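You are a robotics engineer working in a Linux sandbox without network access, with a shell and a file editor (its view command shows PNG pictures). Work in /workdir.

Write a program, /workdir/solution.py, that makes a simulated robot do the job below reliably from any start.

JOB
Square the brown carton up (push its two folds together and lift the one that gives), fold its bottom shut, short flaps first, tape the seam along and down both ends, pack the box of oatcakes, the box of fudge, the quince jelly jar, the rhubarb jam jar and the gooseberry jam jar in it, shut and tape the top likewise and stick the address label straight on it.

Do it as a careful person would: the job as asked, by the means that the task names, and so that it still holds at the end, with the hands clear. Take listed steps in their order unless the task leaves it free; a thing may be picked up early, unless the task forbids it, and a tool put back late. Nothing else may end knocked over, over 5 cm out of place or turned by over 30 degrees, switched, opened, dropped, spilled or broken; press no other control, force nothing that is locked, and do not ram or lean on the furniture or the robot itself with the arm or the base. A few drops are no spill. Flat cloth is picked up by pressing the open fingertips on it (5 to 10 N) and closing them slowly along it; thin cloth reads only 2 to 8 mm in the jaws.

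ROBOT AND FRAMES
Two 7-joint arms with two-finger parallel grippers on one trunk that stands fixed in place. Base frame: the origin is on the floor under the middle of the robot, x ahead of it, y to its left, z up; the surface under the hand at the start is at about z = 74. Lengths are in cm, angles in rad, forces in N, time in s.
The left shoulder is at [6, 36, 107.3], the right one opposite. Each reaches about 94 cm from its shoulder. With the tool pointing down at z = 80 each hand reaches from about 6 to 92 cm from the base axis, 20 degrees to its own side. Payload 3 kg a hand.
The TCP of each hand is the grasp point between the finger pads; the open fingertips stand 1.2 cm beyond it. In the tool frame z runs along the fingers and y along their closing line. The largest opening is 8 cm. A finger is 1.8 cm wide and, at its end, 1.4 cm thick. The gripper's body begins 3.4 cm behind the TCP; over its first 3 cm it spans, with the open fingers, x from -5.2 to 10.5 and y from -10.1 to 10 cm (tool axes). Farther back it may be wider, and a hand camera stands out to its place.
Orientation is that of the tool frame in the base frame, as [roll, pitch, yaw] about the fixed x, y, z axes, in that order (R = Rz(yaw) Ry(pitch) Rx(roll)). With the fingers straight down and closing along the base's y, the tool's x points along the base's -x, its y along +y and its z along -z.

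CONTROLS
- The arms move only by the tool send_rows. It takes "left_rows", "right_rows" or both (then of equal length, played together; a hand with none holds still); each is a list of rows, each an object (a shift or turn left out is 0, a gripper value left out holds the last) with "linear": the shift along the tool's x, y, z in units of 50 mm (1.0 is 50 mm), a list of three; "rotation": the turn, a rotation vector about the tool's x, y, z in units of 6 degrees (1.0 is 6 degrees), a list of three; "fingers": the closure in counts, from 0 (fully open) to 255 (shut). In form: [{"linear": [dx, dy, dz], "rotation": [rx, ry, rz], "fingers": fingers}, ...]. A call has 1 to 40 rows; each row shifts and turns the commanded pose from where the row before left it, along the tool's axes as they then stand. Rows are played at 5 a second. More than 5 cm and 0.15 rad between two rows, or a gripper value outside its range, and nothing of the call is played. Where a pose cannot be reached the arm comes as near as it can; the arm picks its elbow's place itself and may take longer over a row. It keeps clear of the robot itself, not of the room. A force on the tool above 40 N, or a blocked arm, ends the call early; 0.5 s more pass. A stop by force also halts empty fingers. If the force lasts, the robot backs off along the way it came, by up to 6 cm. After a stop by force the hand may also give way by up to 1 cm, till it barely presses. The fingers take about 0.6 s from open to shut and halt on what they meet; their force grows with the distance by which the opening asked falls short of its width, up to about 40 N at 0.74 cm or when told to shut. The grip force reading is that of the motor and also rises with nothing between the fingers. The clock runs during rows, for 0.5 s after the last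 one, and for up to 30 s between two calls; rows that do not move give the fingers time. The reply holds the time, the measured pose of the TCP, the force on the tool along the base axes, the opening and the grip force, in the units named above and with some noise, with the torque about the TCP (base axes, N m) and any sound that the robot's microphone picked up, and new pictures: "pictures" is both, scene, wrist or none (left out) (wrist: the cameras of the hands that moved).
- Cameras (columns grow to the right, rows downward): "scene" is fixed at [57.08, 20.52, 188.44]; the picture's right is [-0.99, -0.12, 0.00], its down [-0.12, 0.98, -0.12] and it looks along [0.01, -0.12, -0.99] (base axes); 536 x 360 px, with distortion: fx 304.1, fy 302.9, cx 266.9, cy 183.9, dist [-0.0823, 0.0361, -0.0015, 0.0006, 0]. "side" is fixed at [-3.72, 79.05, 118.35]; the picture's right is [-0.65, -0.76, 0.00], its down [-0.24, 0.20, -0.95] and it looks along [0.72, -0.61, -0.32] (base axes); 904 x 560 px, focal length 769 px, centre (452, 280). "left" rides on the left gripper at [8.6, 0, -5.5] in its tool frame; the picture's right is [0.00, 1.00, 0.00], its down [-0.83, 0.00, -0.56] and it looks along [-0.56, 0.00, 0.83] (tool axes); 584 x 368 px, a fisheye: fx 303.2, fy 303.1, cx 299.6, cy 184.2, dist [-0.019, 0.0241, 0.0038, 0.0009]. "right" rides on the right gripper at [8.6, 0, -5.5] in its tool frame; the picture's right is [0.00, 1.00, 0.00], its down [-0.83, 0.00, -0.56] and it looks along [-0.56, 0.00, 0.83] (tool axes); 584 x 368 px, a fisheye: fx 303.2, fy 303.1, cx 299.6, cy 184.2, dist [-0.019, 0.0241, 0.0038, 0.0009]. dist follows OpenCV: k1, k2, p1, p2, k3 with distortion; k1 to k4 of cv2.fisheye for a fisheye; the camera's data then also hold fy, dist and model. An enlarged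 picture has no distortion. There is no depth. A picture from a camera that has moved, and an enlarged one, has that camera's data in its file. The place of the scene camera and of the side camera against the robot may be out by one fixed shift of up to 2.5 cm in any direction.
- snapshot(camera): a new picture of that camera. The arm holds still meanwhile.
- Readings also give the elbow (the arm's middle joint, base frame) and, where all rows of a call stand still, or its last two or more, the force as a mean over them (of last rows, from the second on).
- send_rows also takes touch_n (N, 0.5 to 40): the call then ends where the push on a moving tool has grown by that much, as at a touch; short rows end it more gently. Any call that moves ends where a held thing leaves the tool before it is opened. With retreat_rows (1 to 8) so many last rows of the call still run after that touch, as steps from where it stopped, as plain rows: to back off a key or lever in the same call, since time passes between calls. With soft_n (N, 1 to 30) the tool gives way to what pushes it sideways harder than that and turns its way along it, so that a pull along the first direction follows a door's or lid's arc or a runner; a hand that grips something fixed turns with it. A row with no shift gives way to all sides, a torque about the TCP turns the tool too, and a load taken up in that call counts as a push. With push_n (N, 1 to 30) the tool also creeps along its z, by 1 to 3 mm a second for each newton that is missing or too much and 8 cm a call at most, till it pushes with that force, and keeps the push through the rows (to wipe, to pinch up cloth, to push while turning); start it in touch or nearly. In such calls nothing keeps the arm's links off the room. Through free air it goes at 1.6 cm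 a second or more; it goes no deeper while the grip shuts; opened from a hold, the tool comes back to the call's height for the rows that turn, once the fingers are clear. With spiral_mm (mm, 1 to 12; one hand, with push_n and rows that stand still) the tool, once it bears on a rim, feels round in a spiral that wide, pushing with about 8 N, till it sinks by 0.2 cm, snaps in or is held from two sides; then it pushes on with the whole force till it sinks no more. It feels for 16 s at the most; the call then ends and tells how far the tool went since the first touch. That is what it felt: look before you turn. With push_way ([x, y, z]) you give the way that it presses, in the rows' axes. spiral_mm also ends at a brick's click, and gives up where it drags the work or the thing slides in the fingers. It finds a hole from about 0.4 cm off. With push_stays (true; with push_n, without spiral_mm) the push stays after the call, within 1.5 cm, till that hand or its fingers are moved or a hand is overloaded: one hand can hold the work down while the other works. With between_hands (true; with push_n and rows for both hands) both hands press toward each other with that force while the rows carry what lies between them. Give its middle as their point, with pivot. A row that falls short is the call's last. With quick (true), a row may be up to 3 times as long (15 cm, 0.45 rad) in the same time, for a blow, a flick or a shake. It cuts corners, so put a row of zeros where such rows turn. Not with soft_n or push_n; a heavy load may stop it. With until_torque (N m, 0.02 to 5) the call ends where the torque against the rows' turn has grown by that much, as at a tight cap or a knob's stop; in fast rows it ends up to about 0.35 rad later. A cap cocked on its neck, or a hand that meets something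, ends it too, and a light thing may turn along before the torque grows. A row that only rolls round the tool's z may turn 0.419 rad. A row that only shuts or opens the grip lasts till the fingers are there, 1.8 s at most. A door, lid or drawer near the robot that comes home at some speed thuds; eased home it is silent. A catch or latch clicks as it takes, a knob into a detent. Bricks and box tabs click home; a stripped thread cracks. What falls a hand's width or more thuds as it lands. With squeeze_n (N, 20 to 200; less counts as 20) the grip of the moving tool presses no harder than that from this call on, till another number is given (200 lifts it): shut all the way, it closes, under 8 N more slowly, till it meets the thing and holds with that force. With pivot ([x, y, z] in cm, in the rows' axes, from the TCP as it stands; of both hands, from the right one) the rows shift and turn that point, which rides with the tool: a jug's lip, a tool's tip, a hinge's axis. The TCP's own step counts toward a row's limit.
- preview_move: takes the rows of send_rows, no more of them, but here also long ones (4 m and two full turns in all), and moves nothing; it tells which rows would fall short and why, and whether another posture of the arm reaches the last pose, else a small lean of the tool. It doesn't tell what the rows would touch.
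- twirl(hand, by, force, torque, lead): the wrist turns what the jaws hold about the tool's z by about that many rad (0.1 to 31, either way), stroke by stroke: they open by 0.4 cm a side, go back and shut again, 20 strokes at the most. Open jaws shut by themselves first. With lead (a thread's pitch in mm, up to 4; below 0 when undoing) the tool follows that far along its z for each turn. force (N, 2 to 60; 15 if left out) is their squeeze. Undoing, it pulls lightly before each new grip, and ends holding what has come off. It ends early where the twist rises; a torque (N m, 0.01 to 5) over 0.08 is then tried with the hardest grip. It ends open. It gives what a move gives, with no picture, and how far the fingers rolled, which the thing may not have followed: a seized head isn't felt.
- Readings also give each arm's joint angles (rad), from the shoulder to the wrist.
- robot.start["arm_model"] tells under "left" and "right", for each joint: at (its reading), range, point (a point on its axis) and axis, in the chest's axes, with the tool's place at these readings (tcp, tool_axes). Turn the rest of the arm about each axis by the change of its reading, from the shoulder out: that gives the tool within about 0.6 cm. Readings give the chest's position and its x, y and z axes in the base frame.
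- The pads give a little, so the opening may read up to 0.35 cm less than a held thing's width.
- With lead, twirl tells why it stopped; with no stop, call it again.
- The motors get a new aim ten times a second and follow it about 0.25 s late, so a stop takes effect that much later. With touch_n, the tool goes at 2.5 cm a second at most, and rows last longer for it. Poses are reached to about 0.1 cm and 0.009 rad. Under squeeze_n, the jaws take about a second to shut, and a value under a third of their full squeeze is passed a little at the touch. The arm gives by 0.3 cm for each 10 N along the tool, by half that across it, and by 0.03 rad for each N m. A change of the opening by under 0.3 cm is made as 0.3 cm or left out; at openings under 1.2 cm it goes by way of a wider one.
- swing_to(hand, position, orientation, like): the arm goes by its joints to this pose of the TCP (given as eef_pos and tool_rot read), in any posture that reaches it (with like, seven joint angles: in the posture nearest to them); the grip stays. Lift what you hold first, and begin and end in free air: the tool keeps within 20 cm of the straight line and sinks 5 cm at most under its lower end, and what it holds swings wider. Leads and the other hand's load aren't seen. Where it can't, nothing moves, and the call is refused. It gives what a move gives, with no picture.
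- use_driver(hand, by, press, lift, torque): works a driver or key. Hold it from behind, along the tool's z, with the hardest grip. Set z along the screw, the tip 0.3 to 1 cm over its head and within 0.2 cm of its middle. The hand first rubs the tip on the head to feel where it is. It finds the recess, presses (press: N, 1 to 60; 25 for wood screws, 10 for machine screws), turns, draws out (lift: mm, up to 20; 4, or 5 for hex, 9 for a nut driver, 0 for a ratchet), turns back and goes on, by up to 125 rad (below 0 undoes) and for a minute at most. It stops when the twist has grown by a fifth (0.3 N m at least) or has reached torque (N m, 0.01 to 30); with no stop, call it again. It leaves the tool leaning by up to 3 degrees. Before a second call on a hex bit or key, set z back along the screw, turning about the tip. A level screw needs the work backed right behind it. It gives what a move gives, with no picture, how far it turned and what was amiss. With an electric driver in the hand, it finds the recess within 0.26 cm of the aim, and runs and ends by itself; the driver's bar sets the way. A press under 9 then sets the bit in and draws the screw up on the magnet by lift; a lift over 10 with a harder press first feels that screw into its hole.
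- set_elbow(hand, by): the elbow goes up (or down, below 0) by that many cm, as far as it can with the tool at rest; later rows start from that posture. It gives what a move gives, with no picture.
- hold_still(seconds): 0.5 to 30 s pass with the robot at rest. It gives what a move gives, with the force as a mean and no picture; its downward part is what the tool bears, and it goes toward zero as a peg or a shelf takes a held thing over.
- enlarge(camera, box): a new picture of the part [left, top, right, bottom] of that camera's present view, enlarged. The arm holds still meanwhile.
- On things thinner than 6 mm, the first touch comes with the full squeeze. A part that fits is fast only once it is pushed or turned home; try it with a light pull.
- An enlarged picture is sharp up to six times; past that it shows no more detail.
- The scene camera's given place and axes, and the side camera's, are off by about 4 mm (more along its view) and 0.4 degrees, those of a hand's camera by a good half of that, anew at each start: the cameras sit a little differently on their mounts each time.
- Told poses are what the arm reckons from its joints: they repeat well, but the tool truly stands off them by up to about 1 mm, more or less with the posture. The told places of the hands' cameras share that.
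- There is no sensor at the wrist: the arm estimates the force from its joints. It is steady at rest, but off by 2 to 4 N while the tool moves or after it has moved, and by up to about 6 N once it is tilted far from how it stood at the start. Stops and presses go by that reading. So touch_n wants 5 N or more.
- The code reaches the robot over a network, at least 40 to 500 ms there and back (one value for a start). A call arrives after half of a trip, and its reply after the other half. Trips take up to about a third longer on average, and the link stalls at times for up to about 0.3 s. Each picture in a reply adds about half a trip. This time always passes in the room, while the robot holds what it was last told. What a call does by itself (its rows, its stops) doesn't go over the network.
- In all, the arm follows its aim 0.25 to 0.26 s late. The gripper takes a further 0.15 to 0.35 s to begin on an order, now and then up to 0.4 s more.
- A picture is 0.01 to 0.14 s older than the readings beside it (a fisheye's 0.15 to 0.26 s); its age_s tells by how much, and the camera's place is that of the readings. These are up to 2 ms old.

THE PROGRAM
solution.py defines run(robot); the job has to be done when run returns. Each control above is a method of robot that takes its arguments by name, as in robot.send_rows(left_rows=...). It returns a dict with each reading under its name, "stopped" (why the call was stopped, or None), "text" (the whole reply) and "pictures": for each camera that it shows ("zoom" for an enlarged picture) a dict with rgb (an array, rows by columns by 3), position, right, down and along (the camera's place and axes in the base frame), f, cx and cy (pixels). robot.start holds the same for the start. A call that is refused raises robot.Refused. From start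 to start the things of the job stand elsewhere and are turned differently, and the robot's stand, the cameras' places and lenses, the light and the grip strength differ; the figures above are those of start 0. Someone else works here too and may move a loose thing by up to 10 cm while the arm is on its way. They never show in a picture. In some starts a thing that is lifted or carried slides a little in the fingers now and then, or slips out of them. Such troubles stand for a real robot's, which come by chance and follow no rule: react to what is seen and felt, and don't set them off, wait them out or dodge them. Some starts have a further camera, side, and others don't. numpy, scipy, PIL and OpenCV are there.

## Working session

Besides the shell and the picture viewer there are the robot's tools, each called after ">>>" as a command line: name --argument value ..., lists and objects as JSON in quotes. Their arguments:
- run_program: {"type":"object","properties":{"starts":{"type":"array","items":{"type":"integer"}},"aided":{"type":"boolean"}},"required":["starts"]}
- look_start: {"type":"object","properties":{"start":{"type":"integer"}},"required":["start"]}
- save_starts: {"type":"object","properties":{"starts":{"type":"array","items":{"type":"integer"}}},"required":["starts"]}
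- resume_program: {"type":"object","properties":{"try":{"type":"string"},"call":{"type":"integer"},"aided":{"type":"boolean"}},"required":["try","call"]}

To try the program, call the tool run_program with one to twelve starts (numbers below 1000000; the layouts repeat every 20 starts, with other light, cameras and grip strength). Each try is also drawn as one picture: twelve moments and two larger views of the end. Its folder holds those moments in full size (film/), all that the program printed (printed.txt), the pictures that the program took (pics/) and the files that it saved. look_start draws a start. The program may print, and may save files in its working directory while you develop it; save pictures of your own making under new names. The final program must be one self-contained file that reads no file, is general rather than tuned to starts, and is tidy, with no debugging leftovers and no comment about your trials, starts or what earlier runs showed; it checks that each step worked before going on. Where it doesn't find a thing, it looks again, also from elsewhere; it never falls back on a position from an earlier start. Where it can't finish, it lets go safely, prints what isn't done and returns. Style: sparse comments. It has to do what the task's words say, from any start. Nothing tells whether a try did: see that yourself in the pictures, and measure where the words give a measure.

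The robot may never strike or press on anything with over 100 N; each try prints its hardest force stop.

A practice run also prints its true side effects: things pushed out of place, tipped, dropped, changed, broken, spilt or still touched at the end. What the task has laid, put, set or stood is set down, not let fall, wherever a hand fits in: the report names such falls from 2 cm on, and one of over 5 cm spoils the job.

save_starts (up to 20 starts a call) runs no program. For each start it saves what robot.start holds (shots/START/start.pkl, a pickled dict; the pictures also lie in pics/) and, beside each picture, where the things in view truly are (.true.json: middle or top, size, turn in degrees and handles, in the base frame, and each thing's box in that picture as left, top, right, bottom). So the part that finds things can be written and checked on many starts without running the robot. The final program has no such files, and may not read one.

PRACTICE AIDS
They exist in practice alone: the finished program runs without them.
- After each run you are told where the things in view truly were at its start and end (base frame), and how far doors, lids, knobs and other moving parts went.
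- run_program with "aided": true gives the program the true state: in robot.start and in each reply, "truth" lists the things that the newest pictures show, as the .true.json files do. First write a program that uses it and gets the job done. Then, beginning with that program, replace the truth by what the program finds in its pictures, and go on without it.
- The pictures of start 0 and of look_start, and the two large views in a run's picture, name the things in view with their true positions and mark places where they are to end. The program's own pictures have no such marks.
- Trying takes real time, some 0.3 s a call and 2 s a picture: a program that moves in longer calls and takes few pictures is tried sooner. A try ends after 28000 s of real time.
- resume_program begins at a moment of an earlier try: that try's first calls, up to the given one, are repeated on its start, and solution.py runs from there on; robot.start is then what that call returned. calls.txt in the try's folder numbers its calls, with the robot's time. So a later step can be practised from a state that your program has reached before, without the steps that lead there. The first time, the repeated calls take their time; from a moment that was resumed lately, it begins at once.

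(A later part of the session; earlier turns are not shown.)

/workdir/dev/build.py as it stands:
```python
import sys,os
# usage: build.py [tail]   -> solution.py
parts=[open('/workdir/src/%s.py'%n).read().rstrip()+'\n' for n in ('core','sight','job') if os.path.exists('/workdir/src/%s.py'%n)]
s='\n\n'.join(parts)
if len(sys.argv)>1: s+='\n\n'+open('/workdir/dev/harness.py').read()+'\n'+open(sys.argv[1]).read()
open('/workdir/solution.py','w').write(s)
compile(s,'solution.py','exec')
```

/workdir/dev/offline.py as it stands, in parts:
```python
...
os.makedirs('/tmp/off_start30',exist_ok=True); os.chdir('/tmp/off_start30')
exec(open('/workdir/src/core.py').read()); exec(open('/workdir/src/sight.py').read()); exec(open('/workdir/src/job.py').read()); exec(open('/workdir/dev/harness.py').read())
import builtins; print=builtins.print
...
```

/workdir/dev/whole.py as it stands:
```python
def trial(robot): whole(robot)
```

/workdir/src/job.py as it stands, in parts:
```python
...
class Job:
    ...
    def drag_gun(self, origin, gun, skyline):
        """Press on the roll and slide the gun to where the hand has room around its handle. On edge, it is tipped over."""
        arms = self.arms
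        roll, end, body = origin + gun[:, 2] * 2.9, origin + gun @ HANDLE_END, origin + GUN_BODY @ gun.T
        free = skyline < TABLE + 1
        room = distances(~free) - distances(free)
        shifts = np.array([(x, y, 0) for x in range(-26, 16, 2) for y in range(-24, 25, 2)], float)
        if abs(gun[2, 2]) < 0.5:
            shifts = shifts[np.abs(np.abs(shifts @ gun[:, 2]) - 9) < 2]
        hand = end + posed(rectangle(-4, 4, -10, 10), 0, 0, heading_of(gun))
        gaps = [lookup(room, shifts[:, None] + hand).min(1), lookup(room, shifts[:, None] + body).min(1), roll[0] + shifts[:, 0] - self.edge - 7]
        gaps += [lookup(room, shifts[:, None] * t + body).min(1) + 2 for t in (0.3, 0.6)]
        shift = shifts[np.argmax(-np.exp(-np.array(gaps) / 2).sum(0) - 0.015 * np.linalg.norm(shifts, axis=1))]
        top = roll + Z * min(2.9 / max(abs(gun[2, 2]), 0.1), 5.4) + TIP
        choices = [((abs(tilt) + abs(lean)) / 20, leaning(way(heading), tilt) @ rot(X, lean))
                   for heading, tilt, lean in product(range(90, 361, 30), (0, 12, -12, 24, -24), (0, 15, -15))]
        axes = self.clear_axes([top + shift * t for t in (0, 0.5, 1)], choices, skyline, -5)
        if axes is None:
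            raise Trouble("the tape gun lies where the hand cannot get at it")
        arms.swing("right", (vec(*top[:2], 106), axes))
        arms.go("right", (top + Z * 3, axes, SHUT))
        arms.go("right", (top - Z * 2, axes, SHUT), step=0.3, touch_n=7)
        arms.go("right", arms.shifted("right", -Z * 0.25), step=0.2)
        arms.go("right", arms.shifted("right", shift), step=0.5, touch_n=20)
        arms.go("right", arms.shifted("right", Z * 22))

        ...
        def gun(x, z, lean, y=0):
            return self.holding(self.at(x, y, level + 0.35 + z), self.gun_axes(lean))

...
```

```bash
cd /workdir && ls runs/073_start41 | grep -v shot_ | head -30; cat runs/073_start41/printed.txt | head; grep -B3 -A8 "did not get" runs/073_start41/log.txt | grep -v "^SEE" | cut -c1-150 | head -40; grep -E "release:|rehang_gun:12(5[5-9]|6)" runs/073_start41/log.txt | cut -c1-120
```

```text
calls.txt
film
film.png
log.txt
pics
printed.txt
solution.py
state_0179_drop.pkl
state_0284_drop.pkl
state_0356_drop.pkl
state_0428_drop.pkl
state_0501_drop.pkl
state_0573_drop.pkl
state_0626_drop.pkl
state_0738_drop.pkl
trail.pkl
#464 rehang_gun:1238 t=988 R[ 34.1  -8.  106.1] F[ 2 -1  0] w2.21
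#465 rehang_gun:1248 t=996 R[ 51.8 -25.9 106.1] F[-1 -2 -1] w2.21 | [47.4, 26.4, 85.9] 177.0/90
#466 rehang_gun:1255 t=1004 R[ 34.  -26.   81.1] F[0 1 1] w2.21 j4:0.01 q3=-1.3 | [47.4, 26.4, 85.9] 177.0/90 bt=-2 right hand out of reach, approache
RETRY Trouble('a hand did not get where it was sent') [('fetch_gun', 1291), ('rehang_gun', 1255)] [770 0.000 0.01] [763 0.013 0.00] [2268 0.000 0.01] 
#467 holds:725 t=1006
#468 lower_and_release:720 t=1007 R[ 35.5 -26.   81.1] F[ 0 -1  2] w2.21 j4:0.07 q3=-1.1
#469 lower_and_release:721 t=1010 R[ 35.6 -25.9  76.2] F[ 0 -3  6] w2.21 j7:0.02
#470 release:716 t=1012 R[ 35.5 -25.9  76.3] F[ 1 -2  3] w4.69 j7:0.04
#471 let_go:742 t=1016 R[ 35.4 -26.1 105.9] F[ 3 -3  3] w4.69 | [47.4, 26.4, 85.9] 177.0/90
#472 ready:706 t=1018 L[ 47.1  32.2 114. ] F[-2  0  0] w7.99
#473 ready:706 t=1022 R[ 46.4   6.1 114. ] F[ 0 -2  3] w4.69 | [47.4, 26.4, 85.9] 177.0/90 bt=-2
--
#640 locate_gun:1276 t=1384 R[ 62.5   6.7 109. ] F[3 0 2] w7.99
#641 REFUSED swing_to it found no way there; nothing moved
#642 locate_gun:1276 t=1386 R[ 65.7  13.1 107.1] F[2 0 2] w7.99 right hand out of reach, approached as far as the arm can: row 3 (row 3: the arm is st
RETRY Trouble('a hand did not get where it was sent') [('fetch_gun', 1286), ('locate_logged', 1785), ('locate_gun', 1276), ('swing', 221)] [375 0.000 
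#643 ready:706 t=1388 L[ 31.6  40.9 114. ] F[-2 -1 -1] w7.99
#644 ready:706 t=1392 R[ 30.1  15.  114. ] F[ 4 -2  4] w7.99
#647 aside:709 t=1395 L[ 32.6  62.  111.9] F[-3  0  1] w7.99
#648 locate_gun:1268 t=1397 R[ 46.5 -24.  118. ] F[3 1 2] w7.99
#649 locate_gun:1269 t=1398
#651 locate_gun:1276 t=1402 R[ 63.4  -0.5 106.1] F[ 2 -2  5] w7.99
#653 locate_gun:1276 t=1406 R[ 71.4  -8.5 106. ] F[ 2 -1  2] w7.99
#177 release:716 t=318 R[ 58.4 -10.3 112.6] F[ 3 -3 -1] w4.49 heard: thud
#254 rehang_gun:1255 t=511 R[ 33.8 -26.1  78.5] F[-1  0  4] w2.21 q3=1.9
#255 release:716 t=512 R[ 33.8 -26.1  78.4] F[1 0 4] w7.99 q3=1.9
#256 rehang_gun:1259 t=515 R[ 33.7 -26.  102.4] F[0 1 4] w7.99
#282 release:716 t=562 R[ 55.6 -24.6  97.7] F[ 4 -4  0] w4.49
#323 rehang_gun:1255 t=668 R[ 33.9 -26.   78.4] F[ 1 -2  1] w2.21 j4:0.11
#324 release:716 t=669 R[ 33.9 -26.   78.4] F[ 1 -1  2] w7.99 j4:0.12
#325 rehang_gun:1259 t=672 R[ 33.9 -26.  102.4] F[ 2 -1  2] w7.99
#354 release:716 t=723 R[ 56.3 -10.1 113.6] F[ 6 -4 -2] w4.49 | [47.2, 17.8, 85.9] -174.0/90 heard: thud
#395 rehang_gun:1255 t=836 R[ 33.8 -26.1  78.6] F[2 2 2] w2.21 j7:0.09 q3=2.6
#396 release:716 t=838 R[ 33.8 -26.1  78.4] F[5 1 3] w7.99 j7:0.08 q3=2.6
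#397 rehang_gun:1259 t=842 R[ 33.9 -25.9 102.4] F[0 1 4] w7.99 q3=2.4
#426 release:716 t=897 R[ 41.7   0.8 113.4] F[ 2 -3 -2] w4.49 | [45.5, 19.9, 86.2] 179.0/90
#466 rehang_gun:1255 t=1004 R[ 34.  -26.   81.1] F[0 1 1] w2.21 j4:0.01 q3=-1.3 | [47.4, 26.4, 85.9] 177.0/90 bt=-2 righ
#468 lower_and_release:720 t=1007 R[ 35.5 -26.   81.1] F[ 0 -1  2] w2.21 j4:0.07 q3=-1.1
#469 lower_and_release:721 t=1010 R[ 35.6 -25.9  76.2] F[ 0 -3  6] w2.21 j7:0.02
#470 release:716 t=1012 R[ 35.5 -25.9  76.3] F[ 1 -2  3] w4.69 j7:0.04
#499 release:716 t=1069 R[ 59.5  13.8 112.5] F[ 4 -5  0] w4.49 | [36.1, 27.5, 85.9] 169.0/90 heard: thud
#540 rehang_gun:1255 t=1182 R[ 33.7 -25.8  78.3] F[ 0 -1  4] w2.21 q3=1.9 | [36.1, 27.5, 85.9] 169.0/90
#541 release:716 t=1184 R[ 33.7 -25.8  78.4] F[ 1 -2  3] w7.99 q3=1.9
#542 rehang_gun:1259 t=1186 R[ 33.8 -25.9 102.5] F[ 3 -1  2] w7.99
#571 release:716 t=1237 R[ 33.4   7.  113.4] F[ 5 -3 -2] w4.49 | [32.2, 33.3, 85.9] -178.0/90 heard: thud
#593 rehang_gun:1255 t=1305 R[ 33.9 -26.1  78.6] F[2 1 4] w2.21 q3=1.9
#594 release:716 t=1307 R[ 33.9 -26.1  78.5] F[1 0 3] w7.99 q3=1.9
#595 rehang_gun:1259 t=1309 R[ 33.9 -26.  102.6] F[ 2 -1  3] w7.99
#624 release:716 t=1362 R[ 40.2  10.  112.5] F[ 4 -1 -3] w4.49 heard: thud
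#708 rehang_gun:1255 t=1556 R[ 34.  -26.1  78.4] F[ 2 -3  1] w2.21 q3=1.9
#709 release:716 t=1558 R[ 34.1 -26.   78.4] F[ 1 -2  3] w7.99 q3=1.9
#710 rehang_gun:1259 t=1560 R[ 33.9 -26.  102.4] F[ 4 -3  1] w7.99
#736 release:716 t=1607 R[ 57.  -24.8  97.7] F[ 4 -4 -1] w4.49
#758 rehang_gun:1255 t=1672 R[ 34.  -26.1  78.5] F[1 0 1] w2.21 j4:0.11
#759 release:716 t=1673 R[ 34.  -26.   78.5] F[2 1 3] w7.99 j4:0.11
#760 rehang_gun:1259 t=1676 R[ 33.9 -26.  102.6] F[ 2 -1  2] w7.99
```

```bash
cd /workdir && python3 - <<'E'
s=open('/workdir/src/job.py').read()
s=s.replace("shifts = shifts[np.abs(np.abs(shifts @ gun[:, 2]) - 9) < 2]","shifts = shifts[(np.abs(shifts @ gun[:, 2]) > 7) & (np.linalg.norm(shifts, axis=1) < 11)]")
open('/workdir/src/job.py','w').write(s)
E
python3 dev/build.py dev/whole.py && python3 dev/smoke.py 3 2>/dev/null; df -h /workdir | tail -1; du -sh runs
```

```text
=== STEP 7 shutting and taping the top call 255 t=487
=== STEP 8 sticking the label on call 332 t=660
=== END call 370 t=737
/dev/vda        252G  3.7G   78G   5% /
2.1G	runs
```

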